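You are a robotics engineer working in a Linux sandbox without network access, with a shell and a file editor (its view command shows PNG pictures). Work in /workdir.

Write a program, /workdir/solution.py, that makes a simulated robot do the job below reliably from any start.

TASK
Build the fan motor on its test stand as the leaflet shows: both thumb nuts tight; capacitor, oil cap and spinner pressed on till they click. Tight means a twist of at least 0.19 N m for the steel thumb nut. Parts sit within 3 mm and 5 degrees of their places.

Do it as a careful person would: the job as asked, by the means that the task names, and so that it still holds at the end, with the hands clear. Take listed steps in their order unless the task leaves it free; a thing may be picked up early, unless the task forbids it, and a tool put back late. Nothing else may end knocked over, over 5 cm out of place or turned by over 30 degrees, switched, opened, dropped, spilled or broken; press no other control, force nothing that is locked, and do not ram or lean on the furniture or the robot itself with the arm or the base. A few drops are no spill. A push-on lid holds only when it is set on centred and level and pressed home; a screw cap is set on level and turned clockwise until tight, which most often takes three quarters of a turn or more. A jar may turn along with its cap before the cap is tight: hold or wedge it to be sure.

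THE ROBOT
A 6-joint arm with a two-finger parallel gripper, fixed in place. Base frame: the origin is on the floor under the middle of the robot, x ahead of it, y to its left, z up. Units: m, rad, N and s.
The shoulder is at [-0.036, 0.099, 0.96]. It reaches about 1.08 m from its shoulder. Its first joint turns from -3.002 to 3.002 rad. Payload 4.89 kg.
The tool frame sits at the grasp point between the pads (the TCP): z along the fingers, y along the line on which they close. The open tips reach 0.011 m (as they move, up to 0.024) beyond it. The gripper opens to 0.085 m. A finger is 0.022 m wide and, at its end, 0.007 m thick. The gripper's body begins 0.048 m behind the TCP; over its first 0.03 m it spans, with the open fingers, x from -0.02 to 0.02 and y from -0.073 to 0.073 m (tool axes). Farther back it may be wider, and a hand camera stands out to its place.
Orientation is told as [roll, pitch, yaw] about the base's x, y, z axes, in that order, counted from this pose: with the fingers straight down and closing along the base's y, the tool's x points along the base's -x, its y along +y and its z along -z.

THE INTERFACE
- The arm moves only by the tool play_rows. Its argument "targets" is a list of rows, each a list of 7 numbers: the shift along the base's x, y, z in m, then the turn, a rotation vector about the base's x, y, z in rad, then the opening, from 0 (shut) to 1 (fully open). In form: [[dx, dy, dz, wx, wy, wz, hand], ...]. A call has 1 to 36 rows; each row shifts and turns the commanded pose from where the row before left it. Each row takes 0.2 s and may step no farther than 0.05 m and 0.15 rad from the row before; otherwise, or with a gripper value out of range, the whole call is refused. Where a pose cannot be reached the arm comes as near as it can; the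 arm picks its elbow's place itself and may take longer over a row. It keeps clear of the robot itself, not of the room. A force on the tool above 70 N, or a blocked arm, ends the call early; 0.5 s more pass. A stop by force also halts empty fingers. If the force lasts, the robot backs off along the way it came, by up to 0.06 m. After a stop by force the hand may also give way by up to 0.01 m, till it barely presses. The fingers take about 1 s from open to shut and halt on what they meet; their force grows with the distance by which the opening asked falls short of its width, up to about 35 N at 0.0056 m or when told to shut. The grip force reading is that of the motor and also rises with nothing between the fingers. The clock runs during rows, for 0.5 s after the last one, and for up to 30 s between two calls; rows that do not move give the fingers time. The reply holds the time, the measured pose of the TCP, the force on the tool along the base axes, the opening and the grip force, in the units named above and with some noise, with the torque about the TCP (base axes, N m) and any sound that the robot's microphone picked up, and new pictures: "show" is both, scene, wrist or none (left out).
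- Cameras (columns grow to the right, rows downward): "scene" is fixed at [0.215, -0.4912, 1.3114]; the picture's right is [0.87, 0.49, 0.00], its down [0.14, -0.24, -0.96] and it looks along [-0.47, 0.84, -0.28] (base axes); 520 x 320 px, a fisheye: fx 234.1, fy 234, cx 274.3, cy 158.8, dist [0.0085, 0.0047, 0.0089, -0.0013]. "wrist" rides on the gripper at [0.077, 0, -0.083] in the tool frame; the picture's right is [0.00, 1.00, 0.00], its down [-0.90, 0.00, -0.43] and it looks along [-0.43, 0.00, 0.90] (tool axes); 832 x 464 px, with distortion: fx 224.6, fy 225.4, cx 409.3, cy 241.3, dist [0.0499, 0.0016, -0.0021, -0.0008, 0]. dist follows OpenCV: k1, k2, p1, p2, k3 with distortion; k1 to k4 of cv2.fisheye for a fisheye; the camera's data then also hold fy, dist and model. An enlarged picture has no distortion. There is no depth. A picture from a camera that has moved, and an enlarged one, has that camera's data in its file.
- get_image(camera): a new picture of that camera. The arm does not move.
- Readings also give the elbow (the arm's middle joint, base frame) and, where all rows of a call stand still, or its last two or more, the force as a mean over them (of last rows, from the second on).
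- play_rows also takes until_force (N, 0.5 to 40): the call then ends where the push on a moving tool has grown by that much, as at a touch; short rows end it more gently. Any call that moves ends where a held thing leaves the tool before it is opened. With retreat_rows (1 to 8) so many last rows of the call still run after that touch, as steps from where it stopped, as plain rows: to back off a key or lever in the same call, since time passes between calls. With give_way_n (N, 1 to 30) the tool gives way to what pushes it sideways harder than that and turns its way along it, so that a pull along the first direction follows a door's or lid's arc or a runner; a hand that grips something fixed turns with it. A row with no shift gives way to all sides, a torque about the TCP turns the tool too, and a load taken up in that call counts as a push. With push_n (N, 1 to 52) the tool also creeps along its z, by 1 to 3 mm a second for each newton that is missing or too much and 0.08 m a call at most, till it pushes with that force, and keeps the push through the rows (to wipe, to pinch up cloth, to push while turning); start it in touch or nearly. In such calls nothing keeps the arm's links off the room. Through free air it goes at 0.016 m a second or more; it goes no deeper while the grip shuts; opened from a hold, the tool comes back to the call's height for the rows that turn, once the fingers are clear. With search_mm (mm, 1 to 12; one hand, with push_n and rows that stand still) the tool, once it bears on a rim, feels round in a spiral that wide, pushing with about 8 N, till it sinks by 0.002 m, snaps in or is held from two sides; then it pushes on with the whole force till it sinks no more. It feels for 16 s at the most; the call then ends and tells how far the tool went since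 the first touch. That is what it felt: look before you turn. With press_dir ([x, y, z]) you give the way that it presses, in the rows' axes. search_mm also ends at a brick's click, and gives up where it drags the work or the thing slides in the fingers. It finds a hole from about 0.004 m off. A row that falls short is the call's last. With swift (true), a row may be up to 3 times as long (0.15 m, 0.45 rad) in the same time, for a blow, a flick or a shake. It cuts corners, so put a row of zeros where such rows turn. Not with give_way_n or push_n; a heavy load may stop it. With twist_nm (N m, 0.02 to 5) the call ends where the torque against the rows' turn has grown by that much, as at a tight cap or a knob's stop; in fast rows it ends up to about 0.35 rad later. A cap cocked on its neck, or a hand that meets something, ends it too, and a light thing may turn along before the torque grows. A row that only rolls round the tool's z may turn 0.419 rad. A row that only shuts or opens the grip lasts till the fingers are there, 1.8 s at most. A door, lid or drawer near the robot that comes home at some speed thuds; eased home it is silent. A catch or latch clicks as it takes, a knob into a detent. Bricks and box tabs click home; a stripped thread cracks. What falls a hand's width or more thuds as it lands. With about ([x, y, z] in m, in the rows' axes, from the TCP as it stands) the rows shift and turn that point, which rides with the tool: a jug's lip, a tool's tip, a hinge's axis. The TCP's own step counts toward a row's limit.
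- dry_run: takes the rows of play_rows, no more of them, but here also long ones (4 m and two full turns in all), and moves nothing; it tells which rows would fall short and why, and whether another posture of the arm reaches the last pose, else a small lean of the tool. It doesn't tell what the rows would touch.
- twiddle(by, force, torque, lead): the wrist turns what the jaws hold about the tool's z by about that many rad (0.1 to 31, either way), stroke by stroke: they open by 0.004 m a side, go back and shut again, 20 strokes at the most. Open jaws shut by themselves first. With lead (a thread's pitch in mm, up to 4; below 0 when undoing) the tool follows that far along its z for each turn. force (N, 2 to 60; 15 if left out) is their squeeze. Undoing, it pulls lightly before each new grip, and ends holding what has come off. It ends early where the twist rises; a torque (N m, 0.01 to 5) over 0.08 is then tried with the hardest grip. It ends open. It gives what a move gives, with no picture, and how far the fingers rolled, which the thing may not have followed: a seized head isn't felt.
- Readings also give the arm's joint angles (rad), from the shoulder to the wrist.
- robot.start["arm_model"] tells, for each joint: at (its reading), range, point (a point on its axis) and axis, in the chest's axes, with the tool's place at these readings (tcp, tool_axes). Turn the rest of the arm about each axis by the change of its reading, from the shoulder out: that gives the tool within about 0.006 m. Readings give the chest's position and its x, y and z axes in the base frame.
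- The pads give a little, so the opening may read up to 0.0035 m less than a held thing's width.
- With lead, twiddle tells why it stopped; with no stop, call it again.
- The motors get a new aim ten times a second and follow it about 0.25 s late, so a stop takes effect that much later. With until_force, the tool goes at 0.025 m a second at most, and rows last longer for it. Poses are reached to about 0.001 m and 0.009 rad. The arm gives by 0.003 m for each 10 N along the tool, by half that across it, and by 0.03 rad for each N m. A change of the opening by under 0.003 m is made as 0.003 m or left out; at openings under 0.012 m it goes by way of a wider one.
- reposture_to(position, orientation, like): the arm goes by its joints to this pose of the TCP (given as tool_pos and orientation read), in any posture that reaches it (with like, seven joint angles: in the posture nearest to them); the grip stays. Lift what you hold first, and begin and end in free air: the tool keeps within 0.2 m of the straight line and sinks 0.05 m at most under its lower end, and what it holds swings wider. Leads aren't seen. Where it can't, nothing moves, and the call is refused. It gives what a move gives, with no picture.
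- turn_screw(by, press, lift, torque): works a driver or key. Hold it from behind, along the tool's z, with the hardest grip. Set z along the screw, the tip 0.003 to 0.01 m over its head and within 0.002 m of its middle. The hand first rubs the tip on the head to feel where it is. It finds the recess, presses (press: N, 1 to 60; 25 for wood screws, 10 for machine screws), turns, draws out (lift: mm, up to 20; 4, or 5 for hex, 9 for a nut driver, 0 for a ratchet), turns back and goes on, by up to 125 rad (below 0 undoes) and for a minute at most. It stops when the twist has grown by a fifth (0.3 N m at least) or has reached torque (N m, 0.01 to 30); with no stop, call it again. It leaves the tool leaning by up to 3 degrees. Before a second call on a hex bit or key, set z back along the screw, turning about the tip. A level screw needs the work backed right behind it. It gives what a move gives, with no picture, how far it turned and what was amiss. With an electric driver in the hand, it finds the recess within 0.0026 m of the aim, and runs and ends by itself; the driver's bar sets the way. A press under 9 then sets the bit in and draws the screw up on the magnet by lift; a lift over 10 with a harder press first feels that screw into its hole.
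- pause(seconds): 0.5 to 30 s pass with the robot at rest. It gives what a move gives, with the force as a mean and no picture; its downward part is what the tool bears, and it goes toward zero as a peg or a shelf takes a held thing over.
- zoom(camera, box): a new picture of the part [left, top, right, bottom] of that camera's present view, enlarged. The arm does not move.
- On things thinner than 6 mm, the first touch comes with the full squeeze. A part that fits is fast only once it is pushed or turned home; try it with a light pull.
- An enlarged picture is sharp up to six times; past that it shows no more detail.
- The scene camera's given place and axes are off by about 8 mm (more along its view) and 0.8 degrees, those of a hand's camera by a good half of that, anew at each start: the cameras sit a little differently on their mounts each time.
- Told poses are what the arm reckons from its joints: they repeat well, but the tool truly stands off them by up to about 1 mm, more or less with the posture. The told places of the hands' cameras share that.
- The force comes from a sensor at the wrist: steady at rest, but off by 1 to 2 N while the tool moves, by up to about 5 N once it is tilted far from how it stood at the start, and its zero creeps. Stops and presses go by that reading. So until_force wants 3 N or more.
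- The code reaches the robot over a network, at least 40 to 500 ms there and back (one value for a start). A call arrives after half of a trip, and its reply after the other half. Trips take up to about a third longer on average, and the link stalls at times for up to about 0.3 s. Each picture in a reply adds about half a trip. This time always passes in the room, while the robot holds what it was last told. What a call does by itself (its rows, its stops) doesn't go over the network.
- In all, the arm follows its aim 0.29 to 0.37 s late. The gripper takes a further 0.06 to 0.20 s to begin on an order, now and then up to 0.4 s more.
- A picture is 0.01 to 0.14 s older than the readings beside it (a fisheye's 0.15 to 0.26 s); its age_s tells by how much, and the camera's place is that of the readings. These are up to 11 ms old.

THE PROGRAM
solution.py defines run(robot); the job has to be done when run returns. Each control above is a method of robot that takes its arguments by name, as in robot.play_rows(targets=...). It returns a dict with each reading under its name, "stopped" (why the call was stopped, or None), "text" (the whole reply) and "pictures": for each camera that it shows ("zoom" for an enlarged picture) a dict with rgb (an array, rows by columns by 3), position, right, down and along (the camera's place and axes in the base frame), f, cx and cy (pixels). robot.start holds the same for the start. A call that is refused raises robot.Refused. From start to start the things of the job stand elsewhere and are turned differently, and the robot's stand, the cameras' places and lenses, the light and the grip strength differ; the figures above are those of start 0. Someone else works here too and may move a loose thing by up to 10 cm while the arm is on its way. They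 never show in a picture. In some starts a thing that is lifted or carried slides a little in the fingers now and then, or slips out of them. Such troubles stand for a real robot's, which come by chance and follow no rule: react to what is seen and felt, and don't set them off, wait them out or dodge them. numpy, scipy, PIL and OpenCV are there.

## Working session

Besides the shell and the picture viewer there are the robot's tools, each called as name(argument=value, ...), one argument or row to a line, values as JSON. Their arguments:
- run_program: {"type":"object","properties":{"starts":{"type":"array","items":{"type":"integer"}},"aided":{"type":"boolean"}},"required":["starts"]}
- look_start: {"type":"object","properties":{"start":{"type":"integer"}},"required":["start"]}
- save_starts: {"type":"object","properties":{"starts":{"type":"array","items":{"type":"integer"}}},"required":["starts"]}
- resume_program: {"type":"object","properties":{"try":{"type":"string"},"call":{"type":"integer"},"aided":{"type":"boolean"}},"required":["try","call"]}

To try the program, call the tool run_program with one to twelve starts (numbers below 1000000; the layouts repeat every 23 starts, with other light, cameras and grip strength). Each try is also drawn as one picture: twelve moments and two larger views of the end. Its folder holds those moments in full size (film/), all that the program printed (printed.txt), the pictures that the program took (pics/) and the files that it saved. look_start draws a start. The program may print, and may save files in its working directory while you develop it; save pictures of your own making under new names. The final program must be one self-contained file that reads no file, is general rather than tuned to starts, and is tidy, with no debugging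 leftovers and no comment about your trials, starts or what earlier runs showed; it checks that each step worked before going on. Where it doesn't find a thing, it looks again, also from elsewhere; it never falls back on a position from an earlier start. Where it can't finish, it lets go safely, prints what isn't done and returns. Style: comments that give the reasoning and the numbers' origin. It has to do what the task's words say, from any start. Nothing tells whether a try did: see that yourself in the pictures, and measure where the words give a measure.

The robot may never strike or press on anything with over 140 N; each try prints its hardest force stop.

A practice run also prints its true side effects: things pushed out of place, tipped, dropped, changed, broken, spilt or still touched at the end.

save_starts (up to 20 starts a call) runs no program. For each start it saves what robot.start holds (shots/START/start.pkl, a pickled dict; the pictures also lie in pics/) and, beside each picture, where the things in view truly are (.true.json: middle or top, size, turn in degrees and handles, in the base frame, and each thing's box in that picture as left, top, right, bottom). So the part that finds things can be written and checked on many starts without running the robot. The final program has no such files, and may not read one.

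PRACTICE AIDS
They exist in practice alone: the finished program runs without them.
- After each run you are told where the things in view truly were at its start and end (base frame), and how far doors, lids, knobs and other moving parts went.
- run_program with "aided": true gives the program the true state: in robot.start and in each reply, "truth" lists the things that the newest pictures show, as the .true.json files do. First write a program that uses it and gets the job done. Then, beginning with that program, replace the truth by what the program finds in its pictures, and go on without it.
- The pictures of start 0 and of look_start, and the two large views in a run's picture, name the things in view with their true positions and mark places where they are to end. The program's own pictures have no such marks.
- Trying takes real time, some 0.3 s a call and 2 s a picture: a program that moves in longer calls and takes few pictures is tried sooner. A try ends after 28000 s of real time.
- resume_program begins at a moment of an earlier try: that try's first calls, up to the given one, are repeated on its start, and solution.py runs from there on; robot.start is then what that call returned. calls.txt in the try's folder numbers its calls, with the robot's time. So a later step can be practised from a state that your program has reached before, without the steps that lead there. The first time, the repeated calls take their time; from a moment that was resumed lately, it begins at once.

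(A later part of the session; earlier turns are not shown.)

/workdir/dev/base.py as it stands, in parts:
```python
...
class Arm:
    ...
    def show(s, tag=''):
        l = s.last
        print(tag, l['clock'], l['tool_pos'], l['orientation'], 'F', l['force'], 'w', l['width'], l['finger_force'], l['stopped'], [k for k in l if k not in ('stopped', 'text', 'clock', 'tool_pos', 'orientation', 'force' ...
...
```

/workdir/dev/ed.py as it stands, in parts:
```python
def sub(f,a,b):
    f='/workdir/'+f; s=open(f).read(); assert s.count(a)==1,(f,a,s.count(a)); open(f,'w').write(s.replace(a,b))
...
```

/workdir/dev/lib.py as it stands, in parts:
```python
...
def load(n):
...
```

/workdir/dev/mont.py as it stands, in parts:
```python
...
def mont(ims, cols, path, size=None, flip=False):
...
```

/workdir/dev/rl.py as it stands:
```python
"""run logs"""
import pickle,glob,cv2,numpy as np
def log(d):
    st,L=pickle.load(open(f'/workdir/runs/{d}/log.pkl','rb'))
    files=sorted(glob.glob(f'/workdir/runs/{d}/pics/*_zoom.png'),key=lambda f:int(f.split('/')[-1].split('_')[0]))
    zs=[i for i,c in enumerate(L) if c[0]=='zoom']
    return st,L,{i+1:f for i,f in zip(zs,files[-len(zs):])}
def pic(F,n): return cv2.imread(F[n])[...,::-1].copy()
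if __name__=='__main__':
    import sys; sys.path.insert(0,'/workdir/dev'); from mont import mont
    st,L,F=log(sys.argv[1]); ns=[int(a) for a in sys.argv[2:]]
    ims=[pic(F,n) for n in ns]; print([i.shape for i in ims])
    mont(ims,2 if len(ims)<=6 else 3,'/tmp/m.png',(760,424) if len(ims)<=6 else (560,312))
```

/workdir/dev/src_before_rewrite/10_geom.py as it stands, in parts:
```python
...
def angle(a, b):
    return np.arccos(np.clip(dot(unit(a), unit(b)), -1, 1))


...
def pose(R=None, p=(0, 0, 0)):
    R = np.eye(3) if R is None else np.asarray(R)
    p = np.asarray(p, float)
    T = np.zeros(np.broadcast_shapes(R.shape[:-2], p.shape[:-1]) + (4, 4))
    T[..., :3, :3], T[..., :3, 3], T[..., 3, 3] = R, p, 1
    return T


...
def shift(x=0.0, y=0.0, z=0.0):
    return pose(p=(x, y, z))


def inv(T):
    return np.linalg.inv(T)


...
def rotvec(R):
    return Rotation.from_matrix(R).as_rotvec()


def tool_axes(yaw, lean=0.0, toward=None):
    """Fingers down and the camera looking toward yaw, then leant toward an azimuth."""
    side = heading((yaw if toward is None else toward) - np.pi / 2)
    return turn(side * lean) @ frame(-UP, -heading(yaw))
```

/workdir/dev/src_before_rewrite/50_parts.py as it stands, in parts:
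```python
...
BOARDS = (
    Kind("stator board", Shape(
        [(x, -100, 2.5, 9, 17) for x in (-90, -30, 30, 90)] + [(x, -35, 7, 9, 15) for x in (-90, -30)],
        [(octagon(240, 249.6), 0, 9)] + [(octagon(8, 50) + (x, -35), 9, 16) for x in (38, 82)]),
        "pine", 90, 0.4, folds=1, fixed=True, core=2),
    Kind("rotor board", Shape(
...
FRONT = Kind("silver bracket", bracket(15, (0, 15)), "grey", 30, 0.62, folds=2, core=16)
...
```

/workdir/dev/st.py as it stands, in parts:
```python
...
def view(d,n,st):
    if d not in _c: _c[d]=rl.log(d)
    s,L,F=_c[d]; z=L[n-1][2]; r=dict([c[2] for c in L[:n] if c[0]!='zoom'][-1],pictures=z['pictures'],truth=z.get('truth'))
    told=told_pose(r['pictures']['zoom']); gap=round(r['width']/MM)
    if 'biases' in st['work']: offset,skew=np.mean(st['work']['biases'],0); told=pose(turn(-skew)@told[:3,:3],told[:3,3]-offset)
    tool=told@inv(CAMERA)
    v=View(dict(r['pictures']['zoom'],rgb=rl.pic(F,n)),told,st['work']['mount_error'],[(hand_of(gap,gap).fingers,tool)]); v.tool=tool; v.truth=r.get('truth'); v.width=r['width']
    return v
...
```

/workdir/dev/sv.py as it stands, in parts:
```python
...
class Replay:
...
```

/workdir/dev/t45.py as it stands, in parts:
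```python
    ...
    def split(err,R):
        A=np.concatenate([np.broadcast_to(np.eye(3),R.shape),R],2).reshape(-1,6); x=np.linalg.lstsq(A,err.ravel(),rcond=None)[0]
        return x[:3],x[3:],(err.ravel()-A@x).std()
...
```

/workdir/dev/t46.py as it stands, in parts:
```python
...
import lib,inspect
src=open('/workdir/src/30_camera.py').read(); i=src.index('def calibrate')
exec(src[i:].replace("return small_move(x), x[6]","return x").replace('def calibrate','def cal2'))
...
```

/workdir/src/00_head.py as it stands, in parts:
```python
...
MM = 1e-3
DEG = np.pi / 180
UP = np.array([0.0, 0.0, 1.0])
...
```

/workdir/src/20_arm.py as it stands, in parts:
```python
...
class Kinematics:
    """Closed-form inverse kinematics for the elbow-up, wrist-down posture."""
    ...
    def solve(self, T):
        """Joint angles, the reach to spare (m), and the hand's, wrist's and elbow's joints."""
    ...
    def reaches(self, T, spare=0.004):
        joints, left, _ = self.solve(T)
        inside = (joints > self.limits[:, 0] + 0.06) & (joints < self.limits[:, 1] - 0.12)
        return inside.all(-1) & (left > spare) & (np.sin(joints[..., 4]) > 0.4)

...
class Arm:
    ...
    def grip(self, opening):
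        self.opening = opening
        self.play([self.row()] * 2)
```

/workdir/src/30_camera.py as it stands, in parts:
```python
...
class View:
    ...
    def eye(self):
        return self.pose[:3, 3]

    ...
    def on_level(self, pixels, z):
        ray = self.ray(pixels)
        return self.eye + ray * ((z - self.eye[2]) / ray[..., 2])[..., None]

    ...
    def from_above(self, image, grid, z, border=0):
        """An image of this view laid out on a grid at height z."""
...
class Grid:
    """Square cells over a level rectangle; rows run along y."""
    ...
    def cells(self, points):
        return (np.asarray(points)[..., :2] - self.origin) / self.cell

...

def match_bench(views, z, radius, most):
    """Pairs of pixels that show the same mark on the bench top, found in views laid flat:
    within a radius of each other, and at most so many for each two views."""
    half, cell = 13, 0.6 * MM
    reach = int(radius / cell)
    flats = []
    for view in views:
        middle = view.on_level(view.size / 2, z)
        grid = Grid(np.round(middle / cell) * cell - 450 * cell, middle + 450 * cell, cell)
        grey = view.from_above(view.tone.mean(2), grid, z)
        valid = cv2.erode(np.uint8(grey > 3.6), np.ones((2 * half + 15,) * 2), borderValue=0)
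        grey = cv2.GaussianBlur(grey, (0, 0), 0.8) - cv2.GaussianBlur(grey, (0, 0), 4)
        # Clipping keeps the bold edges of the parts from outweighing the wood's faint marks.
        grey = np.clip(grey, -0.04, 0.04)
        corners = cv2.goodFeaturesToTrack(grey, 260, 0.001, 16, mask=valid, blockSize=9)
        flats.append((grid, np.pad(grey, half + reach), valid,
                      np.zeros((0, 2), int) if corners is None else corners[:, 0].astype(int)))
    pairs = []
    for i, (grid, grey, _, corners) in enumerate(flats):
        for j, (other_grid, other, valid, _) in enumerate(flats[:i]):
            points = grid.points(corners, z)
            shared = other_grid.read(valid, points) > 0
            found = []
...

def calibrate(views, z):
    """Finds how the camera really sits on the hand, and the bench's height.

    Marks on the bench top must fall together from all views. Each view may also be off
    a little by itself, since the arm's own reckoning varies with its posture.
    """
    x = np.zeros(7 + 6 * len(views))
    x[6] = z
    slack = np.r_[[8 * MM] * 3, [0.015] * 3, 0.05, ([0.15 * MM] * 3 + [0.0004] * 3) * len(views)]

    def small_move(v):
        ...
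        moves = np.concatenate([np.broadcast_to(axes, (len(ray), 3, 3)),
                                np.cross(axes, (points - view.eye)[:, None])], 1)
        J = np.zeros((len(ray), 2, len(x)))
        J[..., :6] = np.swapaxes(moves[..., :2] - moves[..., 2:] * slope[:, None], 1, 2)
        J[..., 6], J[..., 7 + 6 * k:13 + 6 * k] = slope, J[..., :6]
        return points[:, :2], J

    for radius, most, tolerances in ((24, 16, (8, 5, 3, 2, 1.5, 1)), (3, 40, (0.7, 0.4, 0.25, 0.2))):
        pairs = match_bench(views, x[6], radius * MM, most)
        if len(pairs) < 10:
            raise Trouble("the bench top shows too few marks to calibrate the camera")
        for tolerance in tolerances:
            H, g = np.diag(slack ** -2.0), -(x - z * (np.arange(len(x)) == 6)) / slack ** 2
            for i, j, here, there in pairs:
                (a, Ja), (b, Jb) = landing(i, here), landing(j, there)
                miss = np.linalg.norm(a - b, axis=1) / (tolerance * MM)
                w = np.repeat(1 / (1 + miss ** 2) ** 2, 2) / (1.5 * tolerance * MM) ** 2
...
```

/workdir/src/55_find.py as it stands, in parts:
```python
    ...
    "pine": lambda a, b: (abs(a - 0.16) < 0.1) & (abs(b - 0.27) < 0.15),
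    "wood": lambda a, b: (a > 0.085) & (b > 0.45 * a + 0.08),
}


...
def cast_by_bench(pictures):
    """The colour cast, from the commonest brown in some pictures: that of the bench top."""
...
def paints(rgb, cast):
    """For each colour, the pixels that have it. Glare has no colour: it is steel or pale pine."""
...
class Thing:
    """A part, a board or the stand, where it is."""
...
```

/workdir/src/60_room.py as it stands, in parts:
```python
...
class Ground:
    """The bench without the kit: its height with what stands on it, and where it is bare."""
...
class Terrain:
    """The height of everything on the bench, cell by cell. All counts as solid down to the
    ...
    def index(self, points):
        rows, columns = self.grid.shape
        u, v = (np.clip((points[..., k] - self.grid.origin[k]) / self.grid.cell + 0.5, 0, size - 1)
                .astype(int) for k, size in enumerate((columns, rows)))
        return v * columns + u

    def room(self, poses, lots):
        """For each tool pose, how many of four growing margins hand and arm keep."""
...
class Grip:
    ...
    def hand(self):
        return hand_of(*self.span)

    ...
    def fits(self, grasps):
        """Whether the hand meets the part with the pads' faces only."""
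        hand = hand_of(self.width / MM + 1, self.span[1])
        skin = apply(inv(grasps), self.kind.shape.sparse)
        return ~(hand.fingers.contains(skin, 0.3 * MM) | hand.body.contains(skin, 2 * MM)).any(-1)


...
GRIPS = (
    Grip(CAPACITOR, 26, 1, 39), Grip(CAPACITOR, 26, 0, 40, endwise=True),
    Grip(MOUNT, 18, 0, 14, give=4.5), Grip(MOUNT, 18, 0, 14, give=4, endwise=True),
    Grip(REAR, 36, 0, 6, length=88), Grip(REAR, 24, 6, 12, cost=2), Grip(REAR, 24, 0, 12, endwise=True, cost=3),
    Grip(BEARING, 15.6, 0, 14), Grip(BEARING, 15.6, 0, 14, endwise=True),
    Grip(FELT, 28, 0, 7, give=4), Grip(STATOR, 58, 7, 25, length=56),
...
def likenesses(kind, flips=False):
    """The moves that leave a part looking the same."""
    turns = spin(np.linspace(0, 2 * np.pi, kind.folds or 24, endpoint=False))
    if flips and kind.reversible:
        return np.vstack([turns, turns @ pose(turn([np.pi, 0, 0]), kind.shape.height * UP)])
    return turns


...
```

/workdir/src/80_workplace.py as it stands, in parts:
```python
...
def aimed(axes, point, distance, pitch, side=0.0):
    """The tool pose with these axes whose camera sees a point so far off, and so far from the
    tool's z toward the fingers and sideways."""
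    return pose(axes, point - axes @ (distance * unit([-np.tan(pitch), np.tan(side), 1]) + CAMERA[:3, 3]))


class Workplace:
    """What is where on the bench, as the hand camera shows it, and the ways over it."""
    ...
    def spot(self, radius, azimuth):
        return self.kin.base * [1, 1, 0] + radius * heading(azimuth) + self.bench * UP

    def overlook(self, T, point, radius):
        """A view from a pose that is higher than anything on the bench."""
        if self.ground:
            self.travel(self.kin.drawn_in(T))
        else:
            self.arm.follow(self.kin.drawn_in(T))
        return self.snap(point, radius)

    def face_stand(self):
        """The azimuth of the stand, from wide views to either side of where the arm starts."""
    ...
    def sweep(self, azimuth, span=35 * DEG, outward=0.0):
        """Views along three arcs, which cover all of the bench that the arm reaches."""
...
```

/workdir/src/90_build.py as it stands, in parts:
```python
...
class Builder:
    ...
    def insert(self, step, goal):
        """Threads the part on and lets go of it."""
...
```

View /tmp/a.png

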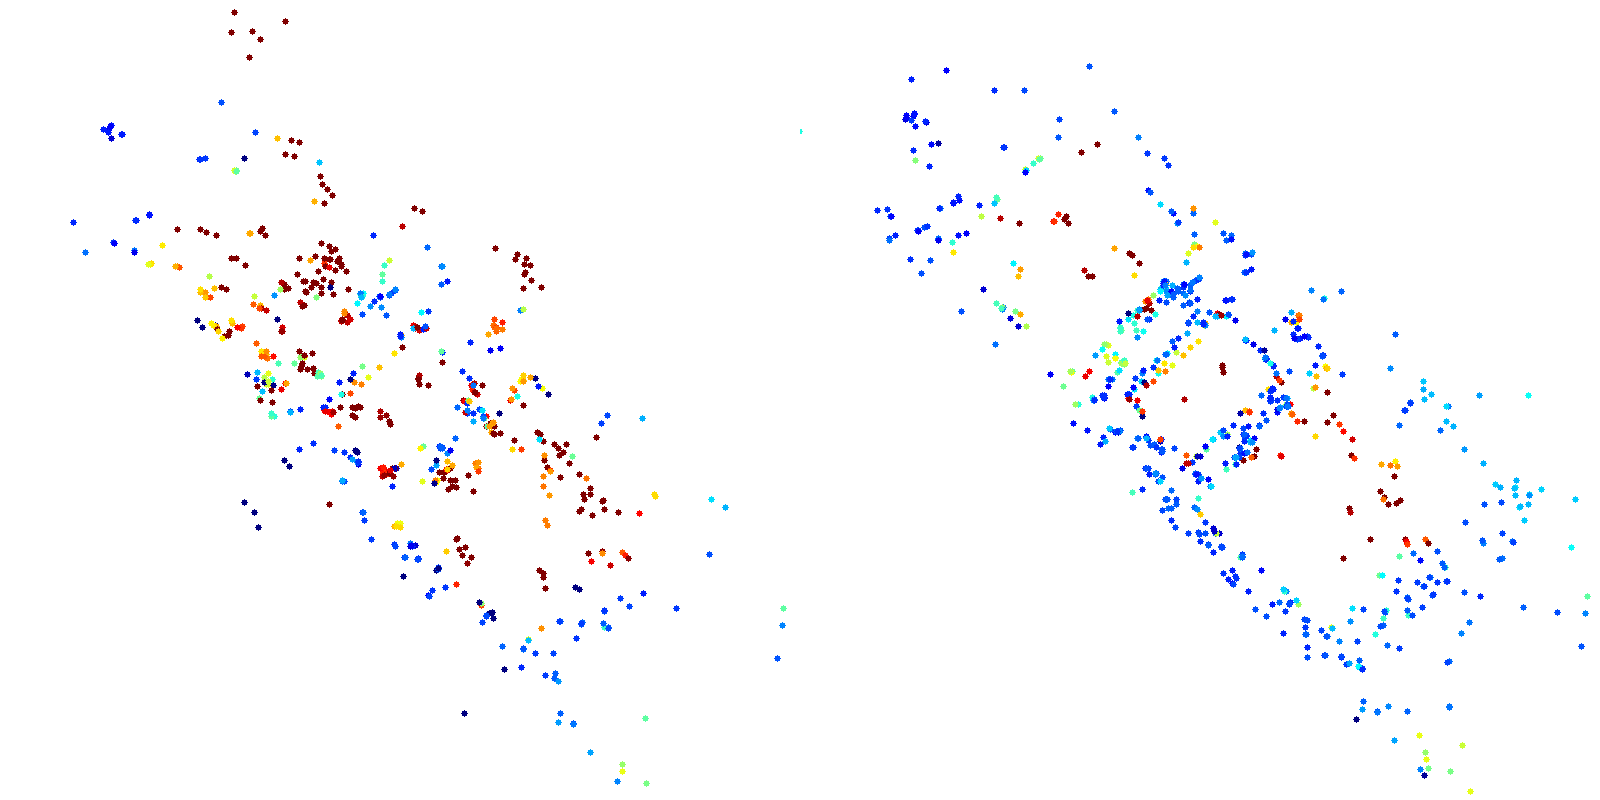

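```bash
cd /workdir; python3 - <<'EOF'
import sys; sys.path.insert(0,'dev')
from ed import *
sub('src/30_camera.py','''def match_bench(views, z, radius, most):
    """Pairs of pixels that show the same mark on the bench top, found in views laid flat:
    within a radius of each other, and at most so many for each two views."""''','''def match_bench(views, masks, z, radius, most):
    """Pairs of pixels that show the same mark on the bench top, found in views laid flat:
    within a radius of each other, and at most so many for each two views."""''')
sub('src/30_camera.py','''    for view in views:
        middle = view.on_level(view.size / 2, z)''','''    for view, mask in zip(views, masks):
        middle = view.on_level(view.size / 2, z)''')
sub('src/30_camera.py','''        valid = cv2.erode(np.uint8(grey > 3.6), np.ones((2 * half + 15,) * 2), borderValue=0)
        grey = cv2.GaussianBlur(grey, (0, 0), 0.8) - cv2.GaussianBlur(grey, (0, 0), 4)
        # Clipping keeps the bold edges of the parts from outweighing the wood's faint marks.
        grey = np.clip(grey, -0.04, 0.04)
''','''        # Marks on parts and boards are bolder than the wood's, but they lie at other heights.
        bare = cv2.blur(np.float32(view.from_above(mask, grid, z)), (2 * half + 7,) * 2) > 0.85
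        valid = cv2.erode(np.uint8(grey > 3.6), np.ones((2 * half + 15,) * 2), borderValue=0) & bare
        grey = np.clip(cv2.GaussianBlur(grey, (0, 0), 0.8) - cv2.GaussianBlur(grey, (0, 0), 4), -0.04, 0.04)
''')
sub('src/30_camera.py','''def calibrate(views, z):
    """Finds how the camera really sits on the hand, and the bench's height.
''','''def calibrate(views, masks, z):
    """Finds how the camera really sits on the hand, and the height of the bench, which masks show.
''')
sub('src/30_camera.py','match_bench(views, x[6],','match_bench(views, masks, x[6],')
sub('src/55_find.py','''    "wood": lambda a, b: (a > 0.085) & (b > 0.45 * a + 0.08),
''','''    "wood": lambda a, b: (a > 0.085) & (b > 0.45 * a + 0.08),
    "bench": lambda a, b: (a > 0.26) & (b > 0.45 * a + 0.08),
''')
EOF
cd dev; cat > t41.py <<'EOF'
from sv import *
import glob
_mb=match_bench; CNT=[]
def match_bench(*a):
    p=_mb(*a); CNT.append('%d/%d'%(len(p),sum(len(q[2]) for q in p))); return p
import lib; lib.match_bench=match_bench
def views_of(d):
    w=Workplace(Replay(d)); azimuth=w.face_stand()
    views, point = w.sweep(azimuth), w.spot(0.71, azimuth)
    for yaw, lean, toward in ((100, 0, 0), (55, 35, 55), (0, -15, 0), (0, 35, 0), (-55, 35, -55), (-100, 0, 0)):
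        axes = tool_axes(azimuth + yaw * DEG, lean * DEG, azimuth + toward * DEG)
        views.append(w.overlook(aimed(axes, point, 0.33 if lean > 0 else 0.31, 5 * DEG), point, 0.135))
    return views,w.bench
for a in sys.argv[1:]:
    if '_' in a: views,z=views_of(a); n=int(a.split('start')[1])
    else:
        n=int(a); d=load(n); views=d['survey']; z=.76
        for v in views: v.pose=v.told
    c=pickle.load(open(f'cal/{n}.pkl','rb')); CNT.clear()
    cast=cast_by_bench([v.rgb for v in views])
    try: M,z2=calibrate(views,[paints(v.rgb,cast)['bench'] for v in views],z)
    except Trouble as e: print(a,e,CNT); continue
    D=inv(c[0])@M
    print(a,'z0 %.4f z %.4f (old %.4f)'%(z,z2,c[1]),np.round(D[:3,3]/MM,2),np.round(rotvec(D[:3,:3])*1e3,2),*CNT,flush=True)
EOF
export OMP_NUM_THREADS=1 OPENBLAS_NUM_THREADS=1; (python3 t41.py 024_start2 024_start1 024_start3 024_start5 024_start19 023_start0 023_start1 023_start4 023_start15 0 1 2 3 4 5 6 > /tmp/o1 2>&1 &  python3 t41.py 7 8 9 10 11 12 13 14 15 16 17 18 19 20 21 22 > /tmp/o2 2>&1; wait); cat /tmp/o1 /tmp/o2
```

```text
024_start2 z0 0.7601 z 0.7603 (old 0.7609) [-0.23 -0.12  0.14] [-0.    0.34  0.48] 141/1262 144/2273
024_start1 z0 0.7601 z 0.7602 (old 0.7607) [ 0.02 -0.07 -0.28] [-0.61 -0.21  0.82] 136/1261 139/2156
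024_start3 z0 0.7599 z 0.7597 (old 0.7606) [ 0.03 -0.2   0.06] [-0.75 -0.34  0.21] 138/1504 139/2874
024_start5 z0 0.7602 z 0.7603 (old 0.7608) [ 0.15  0.24 -0.14] [ 0.22 -1.25  0.38] 155/2326 155/5231
024_start19 z0 0.7600 z 0.7604 (old 0.7609) [ 0.08 -0.16 -0.12] [-0.6   0.46 -0.61] 122/1152 125/1898
023_start0 z0 0.7601 z 0.7603 (old 0.7607) [-0.16  0.3   0.38] [ 1.44  1.73 -0.44] 155/2081 154/4556
023_start1 z0 0.7601 z 0.7600 (old 0.7607) [ 0.06 -0.05 -0.12] [-0.07 -0.13  0.44] 134/1263 142/2176
023_start4 z0 0.7601 z 0.7595 (old 0.7600) [ 0.02  0.22 -0.1 ] [ 0.6  -0.41  0.75] 112/834 123/1315
023_start15 z0 0.7601 z 0.7601 (old 0.7608) [-0.03  0.14  0.23] [ 0.84 -0.52  0.38] 147/1834 147/3636
0 z0 0.7600 z 0.7607 (old 0.7607) [-0.01 -0.01 -0.06] [-0.14 -0.01 -0.01] 110/1398 111/2925
1 z0 0.7600 z 0.7606 (old 0.7607) [-0.06 -0.15 -0.19] [-0.57  0.1   0.15] 94/798 95/1288
2 z0 0.7600 z 0.7609 (old 0.7609) [ 0.   -0.09 -0.08] [-0.39  0.07 -0.09] 98/825 100/1319
3 z0 0.7600 z 0.7606 (old 0.7606) [ 0.08 -0.11 -0.15] [-0.55 -0.16 -0.07] 106/1055 105/1772
4 z0 0.7600 z 0.7600 (old 0.7600) [ 0.02 -0.11 -0.13] [-0.49 -0.   -0.1 ] 78/546 83/779
5 z0 0.7600 z 0.7608 (old 0.7608) [-0.02  0.02 -0.11] [-0.13  0.12  0.01] 110/1589 110/3558
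6 z0 0.7600 z 0.7603 (old 0.7608) [-0.14 -0.44 -0.43] [-1.64  0.64 -0.06] 51/288 67/565
7 z0 0.7600 z 0.7605 (old 0.7606) [-0.06 -0.04  0.02] [ 0.01 -0.06  0.14] 115/1545 119/3554
8 z0 0.7600 z 0.7607 (old 0.7608) [-0.   -0.04 -0.03] [-0.1  -0.01  0.01] 109/1493 109/3196
9 z0 0.7600 z 0.7604 (old 0.7604) [-0.01 -0.07 -0.09] [-0.28  0.04  0.  ] 102/1266 102/2507
10 z0 0.7600 z 0.7598 (old 0.7598) [ 0.07  0.05 -0.14] [-0.21 -0.19 -0.05] 110/1571 109/3438
11 z0 0.7600 z 0.7598 (old 0.7598) [ 0.01  0.   -0.  ] [-0.01 -0.04  0.  ] 116/1663 115/3776
12 z0 0.7600 z 0.7600 (old 0.7600) [-0.03 -0.03 -0.02] [-0.12  0.05 -0.  ] 114/1626 113/3634
13 z0 0.7600 z 0.7604 (old 0.7604) [ 0.03 -0.01 -0.14] [-0.24  0.   -0.02] 96/958 99/1743
14 z0 0.7600 z 0.7605 (old 0.7606) [ 0.01 -0.    0.01] [ 0.   -0.05  0.01] 115/1648 114/3648
15 z0 0.7600 z 0.7608 (old 0.7608) [ 0.01  0.01 -0.06] [-0.11 -0.01 -0.04] 107/1229 107/2413
16 z0 0.7600 z 0.7611 (old 0.7611) [ 0.   -0.01 -0.  ] [-0.03 -0.02  0.  ] 109/1477 107/3302
17 z0 0.7600 z 0.7608 (old 0.7608) [ 0.11 -0.06 -0.13] [-0.32 -0.31  0.03] 79/570 88/941
18 z0 0.7600 z 0.7604 (old 0.7604) [ 0.04 -0.02 -0.08] [-0.17 -0.08 -0.01] 108/1402 107/3012
19 z0 0.7600 z 0.7609 (old 0.7609) [-0.03 -0.05 -0.06] [-0.24  0.09 -0.02] 86/752 91/1214
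20 z0 0.7600 z 0.7599 (old 0.7599) [ 0.07  0.07 -0.14] [-0.01 -0.12 -0.06] 108/1062 107/1871
21 z0 0.7600 z 0.7607 (old 0.7607) [-0.07 -0.01 -0.01] [0.01 0.22 0.03] 102/1114 101/2129
22 z0 0.7600 z 0.7607 (old 0.7608) [ 0.02 -0.01 -0.03] [-0.07 -0.01  0.06] 100/926 100/1803
```

```bash
cd /workdir/dev; cat > t42.py <<'EOF'
from sv import *
ims=[]
for n in (6,4,17):
    d=load(n); views=d['survey']; cast=cast_by_bench([v.rgb for v in views]); print(n,cast)
    for v in (views[3],views[-3]):
        m=paints(v.rgb,cast)['bench']; im=v.rgb.copy(); im[m==0]=im[m==0]//2+[0,0,127]; ims.append(im)
mont(ims,2,'/tmp/m.png',(760,424))
EOF
export OMP_NUM_THREADS=1 OPENBLAS_NUM_THREADS=1; python3 t42.py
```

```text
6 [-0.0291  0.0062]
4 [0.0835 0.2093]
17 [0.0429 0.1257]
```

View /tmp/m.png

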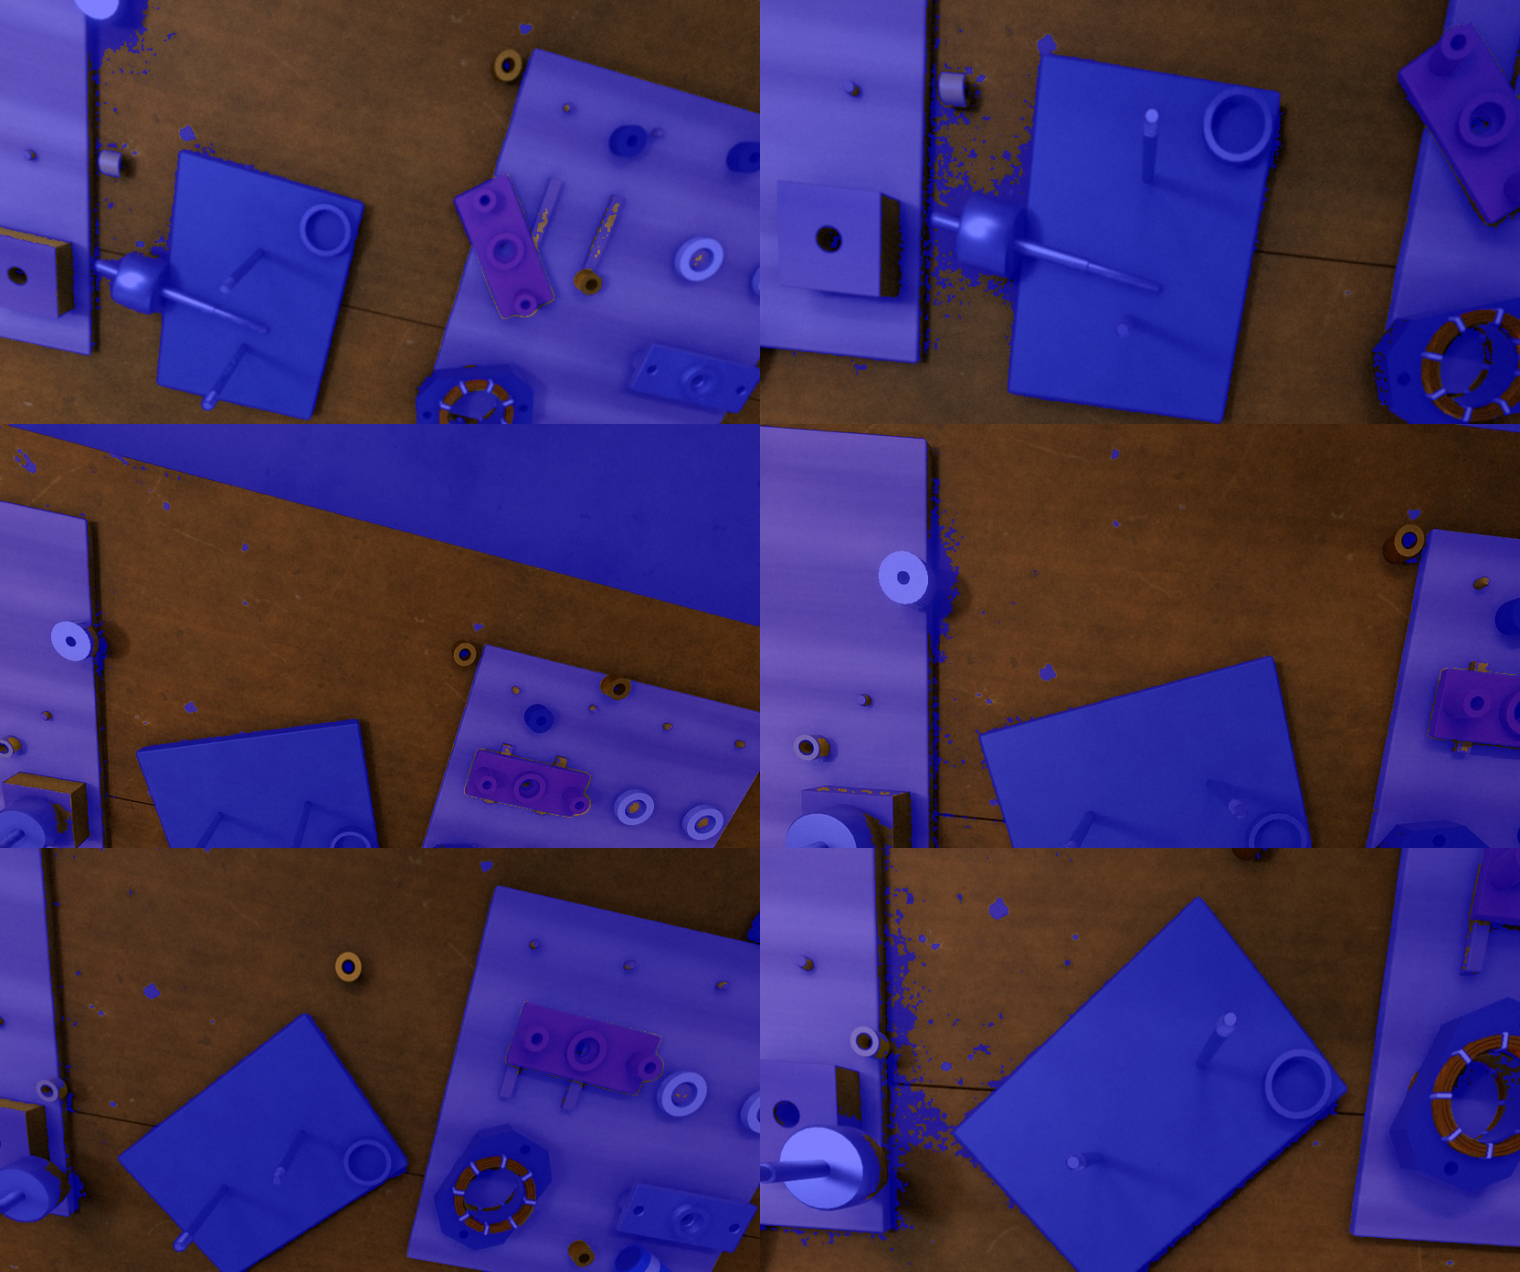

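```bash
cd /workdir; export OMP_NUM_THREADS=1 OPENBLAS_NUM_THREADS=1; sed -i 's/cv2.GaussianBlur(grey, (0, 0), 0.8) - cv2.GaussianBlur(grey, (0, 0), 4)/cv2.GaussianBlur(grey, (0, 0), 1.3) - cv2.GaussianBlur(grey, (0, 0), 5)/' src/30_camera.py; cd dev; (python3 t41.py 6 4 17 0 > /tmp/o1 2>&1 &  python3 t41.py 024_start2 023_start4 024_start19 11 > /tmp/o2 2>&1; wait); cat /tmp/o1 /tmp/o2
```

```text
6 z0 0.7600 z 0.7605 (old 0.7608) [-0.25 -0.25 -0.41] [-1.18  0.79  0.07] 85/664 89/1193
4 z0 0.7600 z 0.7599 (old 0.7600) [ 0.04 -0.16 -0.12] [-0.56 -0.11 -0.07] 98/985 97/1563
17 z0 0.7600 z 0.7608 (old 0.7608) [ 0.01 -0.15 -0.17] [-0.54 -0.18  0.1 ] 96/971 98/1769
0 z0 0.7600 z 0.7607 (old 0.7607) [-0.03 -0.01 -0.06] [-0.14  0.05  0.  ] 112/1530 111/3210
024_start2 z0 0.7601 z 0.7603 (old 0.7609) [-0.24 -0.09  0.12] [0.08 0.4  0.48] 150/1812 147/3588
023_start4 z0 0.7601 z 0.7595 (old 0.7600) [ 0.01  0.16 -0.14] [ 0.4  -0.45  0.84] 138/1432 142/2493
024_start19 z0 0.7600 z 0.7604 (old 0.7609) [ 0.06 -0.19 -0.14] [-0.73  0.45 -0.57] 141/1653 136/3195
11 z0 0.7600 z 0.7598 (old 0.7598) [0.02 0.01 0.02] [ 0.06 -0.04 -0.04] 118/1686 115/3709
```

```bash
cd /workdir; cat dev/t27.py; ./tr.sh 024_start19 9 9; head -30 runs/024_start19/trace.txt | grep -E "silver|board|stand|stator"
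```

```text
from draw import *
def desc(m,kin):
    if m is None: return 'None'
    G=inv(m.start)@m.pick
    return 'c%.1f w%.0f phi%.0f pick %.0f place %.0f'%(m.cost,m.grip.width/MM,angle(G[:3,2],-UP)/DEG,angle(m.pick[:3,2],-UP)/DEG,angle(m.place[:3,2],-UP)/DEG)
def world(n):
    f=f'dev/cal/ground{n}.pkl'; cast,k=known_of(n)
    st=pickle.load(open(f'shots/{n}/start.pkl','rb')); kin=Kinematics(st)
    if os.path.exists(f):
        g=Ground.__new__(Ground); g.__dict__=pickle.load(open(f,'rb')); g.grid=Grid(k[0].pose[:3,3]-.62,k[0].pose[:3,3]+.62,1.5*MM)
    else:
        d=load(n); g=Ground(kin,Search(d['survey'],d['z'],cast,k),k[0].pose[:3,3]); pickle.dump({a:b for a,b in g.__dict__.items() if a!='grid'},open(f,'wb'))
    return kin,g,k
if __name__=='__main__':
  for n in [int(a) for a in sys.argv[1:]]:
    kin,g,k=world(n); S=k[0].pose; done=[]; t0=time.time(); out=[]
    for step in STEPS:
        c=[t for t in k if t.kind is step.kind and t not in done]
        if not c: out.append('%s missing'%step.kind.name); k.append(Thing(step.kind,S@step.place)); done.append(k[-1]); continue
        th=c[0]
        for a in range(4):
            t1=time.time(); ter=Terrain(kin,g,[t for t in k if t is not th])
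            m,direct=plan(ter,th,step.goals(S),step.rise-step.turns+.008)
            info='%s r%.2f tilt%.0f: %s t%.0f'%(th.kind.name,np.linalg.norm((th.centre-kin.base)[:2]),angle(th.pose[:3,2],UP)/DEG,desc(m,kin),time.time()-t1)
            if not direct:
                tl=angle(m.goal[:3,2],UP)/DEG; out.append(info+' STAGE %.0f'%tl); th.pose=m.goal if tl>30 else shift(*m.goal[:2,3],g.level)
            else:
                if m is None or m.cost>9 or th.kind is FELT and m.cost>5.5 or angle(m.place[:3,2],-UP)>.9 or angle(m.pick[:3,2],-UP)>.9: out.append(info+(' FAIL' if m is None else ''))
                break
        th.pose=S@step.place; done.append(th)
    print(n,'t%.0f'%(time.time()-t0)); print('\n'.join('    '+o for o in out),flush=True)
STEP 9 silver bracket at call 413
 #419 confirm silver bracket True s0.71 [395.84 947.3 760.18] tilt0.0 yaw126.4 |[0.2 -0.3 -0.7] tilt 0 (est 0)
 #419 fit raised Trouble('the silver bracket cannot be gripped where it lies')

     test stand s0.70 [584.18 666.84 760.48] tilt0.0 yaw53.0
     stator board s0.56 [360.59 784.5  760.3 ] tilt0.0 yaw-45.0
     rotor board s0.60 [721.29 422.26 760.32] tilt0.0 yaw-46.5
     stator s0.67 [384.56 824.35 769.24] tilt0.0 yaw149.4
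     silver bracket s0.73 [395.77 946.71 760.15] tilt0.0 yaw126.5
  #56 fit_stand v2 s0.68 [ 0.15 -0.01 -0.  ] tilt0.0 yaw0.1 cpu0
```

```bash
cd /workdir/dev; cat > ws.py <<'EOF'
"""a run's world at a step"""
from st import *
BYNAME.update({b.name:b for b in BOARDS})
def world(d,k):
    st=pickle.load(open(f'/workdir/runs/{d}/state{k}.pkl','rb')); things=[]
    for a,T,s,f in st['things']: t=Thing(BYNAME[a],T,s); t.fitted=f; things.append(t)
    g=Ground.__new__(Ground); g.grid=Grid.__new__(Grid)
    g.level,g.grid.__dict__,g.bare,g.top=pickle.load(open(f'/workdir/runs/{d}/ground.pkl','rb'))
    n=int(d.split('start')[1])%23
    kin=Kinematics(pickle.load(open(f'/workdir/shots/{n}/start.pkl','rb')))
    return kin,g,things
def hmap(ter,c,r,size=800):
    im=cv2.applyColorMap(np.uint8(255*np.sqrt(np.clip((ter.top-ter.ground.level)/.15,0,1))),cv2.COLORMAP_JET)
    k=size/(2*r/ter.grid.cell); o=ter.grid.cells(c)-size/2/k
    return cv2.warpAffine(im,k*np.c_[np.eye(2),-o],(size,size),flags=cv2.INTER_NEAREST),lambda p:(ter.grid.cells(p)-o)*k
def desc(m):
    if m is None: return 'None'
    G=inv(m.start)@m.pick
    return 'c%.1f w%.0f phi%.0f pick %.0f place %.0f'%(m.cost,m.grip.width/MM,angle(G[:3,2],-UP)/DEG,angle(m.pick[:3,2],-UP)/DEG,angle(m.place[:3,2],-UP)/DEG)
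if __name__=='__main__':
    kin,g,things=world(sys.argv[1],int(sys.argv[2])); ter=Terrain(kin,g,things); im,_=hmap(ter,things[0].centre,.5,1000); cv2.imwrite('/tmp/a.png',im[::-1])
EOF
export OMP_NUM_THREADS=1 OPENBLAS_NUM_THREADS=1; python3 ws.py 024_start19 9;  python3 rl.py 024_start19 416 419
```

```text
[(461, 832, 3), (461, 832, 3)]
```

View /tmp/a.png

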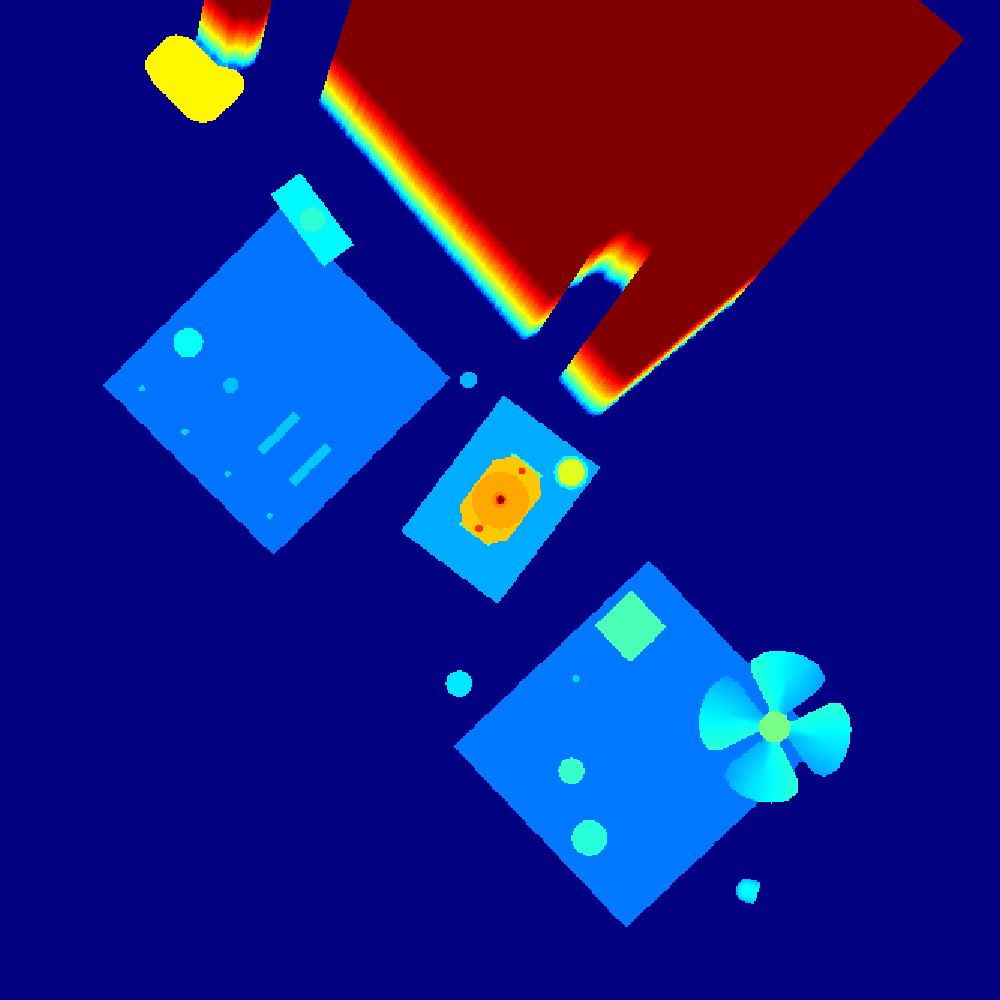

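```bash
cd /workdir/dev; cat > t43.py <<'EOF'
from ws import *
kin,g,things=world('024_start19',9); th=[t for t in things if t.kind is FRONT][0]
ter=Terrain(kin,g,[t for t in things if t is not th])
starts=th.pose@likenesses(FRONT,True)
for grip in GRIPS:
    if grip.kind is not FRONT: continue
    G,c=grip.grasps; P=(starts[:,None]@G).reshape(-1,4,4); c=np.tile(c,len(starts)); GG=np.tile(G,(len(starts),1,1))
    lean=angle(P[:,:3,2],-UP); R=shift(z=.035)@P
    a=lean<72*DEG; b=a&kin.reaches(P); b2=b&kin.reaches(R); room=np.zeros(len(P)); room[b2]=ter.room(P[b2],grip.hand.lots); r=room>0
    f=r.copy(); f[r]=grip.fits(GG[r]) if r.any() else f[r]
    print(grip.width,len(P),a.sum(),b.sum(),b2.sum(),r.sum(),f.sum(),'leans',np.unique(np.round(lean[b2]/DEG)),'left',kin.solve(P[a])[1].max())
    if b2.any():
        centre,wrist,beside,elbow=kin.solve(P[b2])[2]
        joints=np.stack([centre,wrist,(wrist+beside)/2]+[beside+k*(elbow-beside) for k in (0,.2,.4)],1)
        print('   joints ok',(joints[...,2]>ter.joint_limit[ter.index(joints)]).sum(0),[ (ter.room(P[b2],[l])>0).sum() for l in grip.hand.lots])
EOF
export OMP_NUM_THREADS=1 OPENBLAS_NUM_THREADS=1; python3 t43.py; python3 - <<'EOF'
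import rl
st,L,F=rl.log('024_start19'); print(sorted(F)[:26])
EOF
```

```text
0.036000000000000004 15146 8926 1992 1984 0 0 leans [40. 48. 55. 62. 68.] left 0.026383439600221714
   joints ok [1520 1582  428    0 1972 1984] [np.int64(0), np.int64(0), np.int64(0)]
0.024 18480 11280 2181 2153 850 0 leans [25. 32. 40. 48. 55. 62. 68.] left 0.09101976744542017
   joints ok [2037 1730 1400 1260 2053 2153] [np.int64(1004), np.int64(957), np.int64(1122)]
[2, 4, 6, 8, 10, 12, 14, 16, 18, 20, 22, 24, 26, 28, 30, 32, 34, 36, 38, 40, 42, 44, 46, 48, 50, 53]Traceback (most recent call last):
  File "/workdir/dev/t43.py", line 11, in <module>
    print(grip.width,len(P),a.sum(),b.sum(),b2.sum(),r.sum(),f.sum(),'leans',np.unique(np.round(lean[b2]/DEG)),'left',kin.solve(P[a])[1].max())
                                                                                                                      ~~~~~~~~~~~~~~~~~~~~~~^^
    return umr_maximum(a, axis, None, out, keepdims, initial, where)
ValueError: zero-size array to reduction operation maximum which has no identity
```

```bash
cd /workdir/dev; python3 rl.py 024_start19 2 30 32 34 36 419
```

```text
[(461, 832, 3), (461, 832, 3), (461, 832, 3), (461, 832, 3), (461, 832, 3), (461, 832, 3)]
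```

View /tmp/m.png

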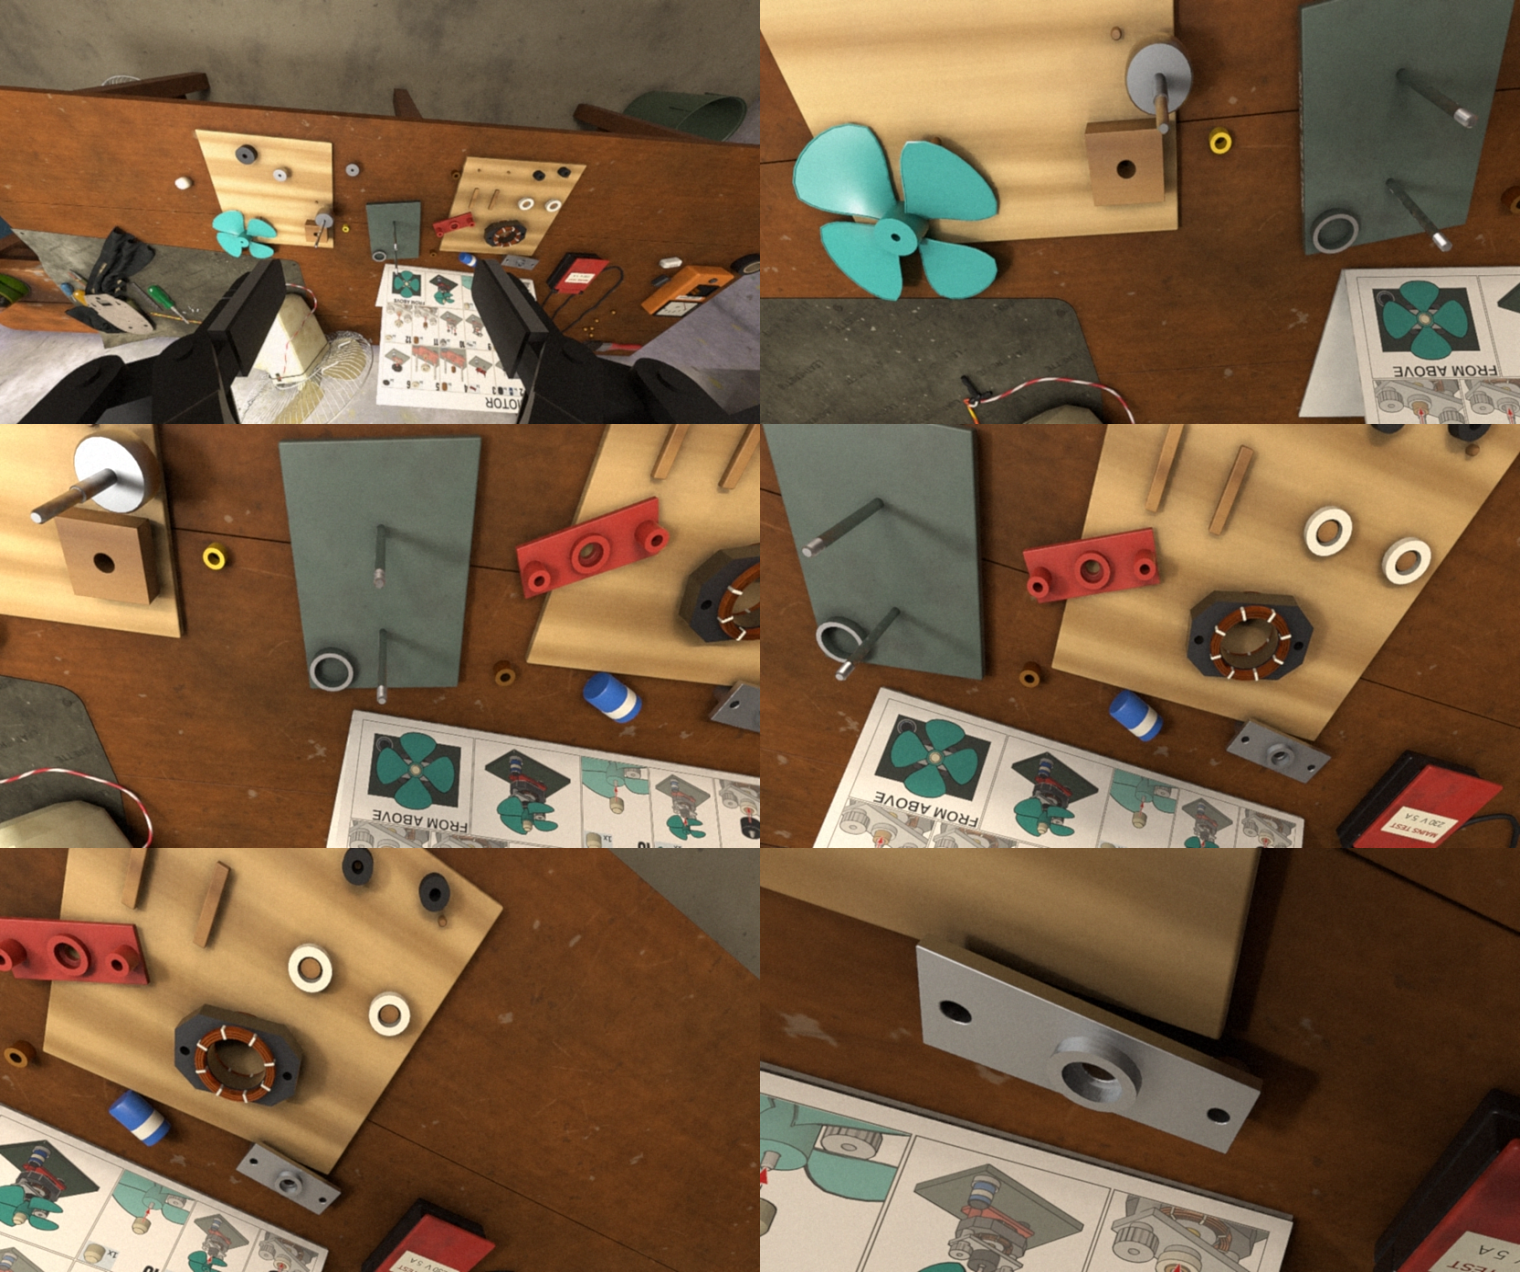

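```bash
cd /workdir/dev; cat >> t43.py <<'EOF'
EOF
python3 - <<'EOF'
from ws import *
kin,g,things=world('024_start19',9); th=[t for t in things if t.kind is FRONT][0]
ter=Terrain(kin,g,[t for t in things if t is not th])
starts=th.pose@likenesses(FRONT,True); grip=[g for g in GRIPS if g.kind is FRONT][0]
G,c=grip.grasps; P=(starts[:,None]@G).reshape(-1,4,4); lean=angle(P[:,:3,2],-UP); ok=kin.reaches(P)&(lean<72*DEG)
print(kin.offset,kin.wrist,kin.hand,things[0].centre)
for l in (40,48,55):
    k=np.flatnonzero(ok&(abs(lean/DEG-l)<1))[0]; q,left,J=kin.solve(P[k]); print(l,P[k][:3,2],left,q)
    for j in J: print('   ',j,ter.joint_limit[ter.index(j)],ter.top.ravel()[ter.index(j)])
EOF
```

```text
0.13392273000000002 0.09999645 0.24199518 [0.5843 0.6668 0.7645]
40 [-0.3824  0.5167 -0.766 ] 0.004845229602048584 [ 0.9268  1.4762  0.2181  1.9295  0.9071 -1.1997]
    [0.4988 0.8075 0.9752] 0.83224523 0.769299
    [0.4404 0.7298 0.9519] 0.8342999 0.76929945
    [0.5475 0.6493 0.9519] 0.9680426 0.8300583
    [0.3139 0.3382 1.0002] 0.8184397 0.76043975
48 [-0.4421  0.5974 -0.6691] 0.009412805190996743 [ 0.9093  1.4741  0.3041  2.0683  0.773  -1.1756]
    [0.5086 0.7942 0.9489] 0.83224523 0.7692989
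    [0.4497 0.7186 0.9203] 0.8342998 0.76929945
    [0.5554 0.6364 0.9203] 0.9680426 0.8300472
    [0.3198 0.3337 1.001 ] 0.8184397 0.76043975
55 [-0.4873  0.6585 -0.5736] 0.018175651715735763 [ 0.8766  1.4568  0.423   2.2064  0.6505 -1.1683]
    [0.5266 0.7699 0.9212] 0.83224523 0.76043975
    [0.466  0.6971 0.8891] 0.8342997 0.76043975
    [0.569  0.6114 0.8891] 0.9680426 0.7734769
    [0.33   0.3244 1.0083] 0.8184397 0.76043975
```

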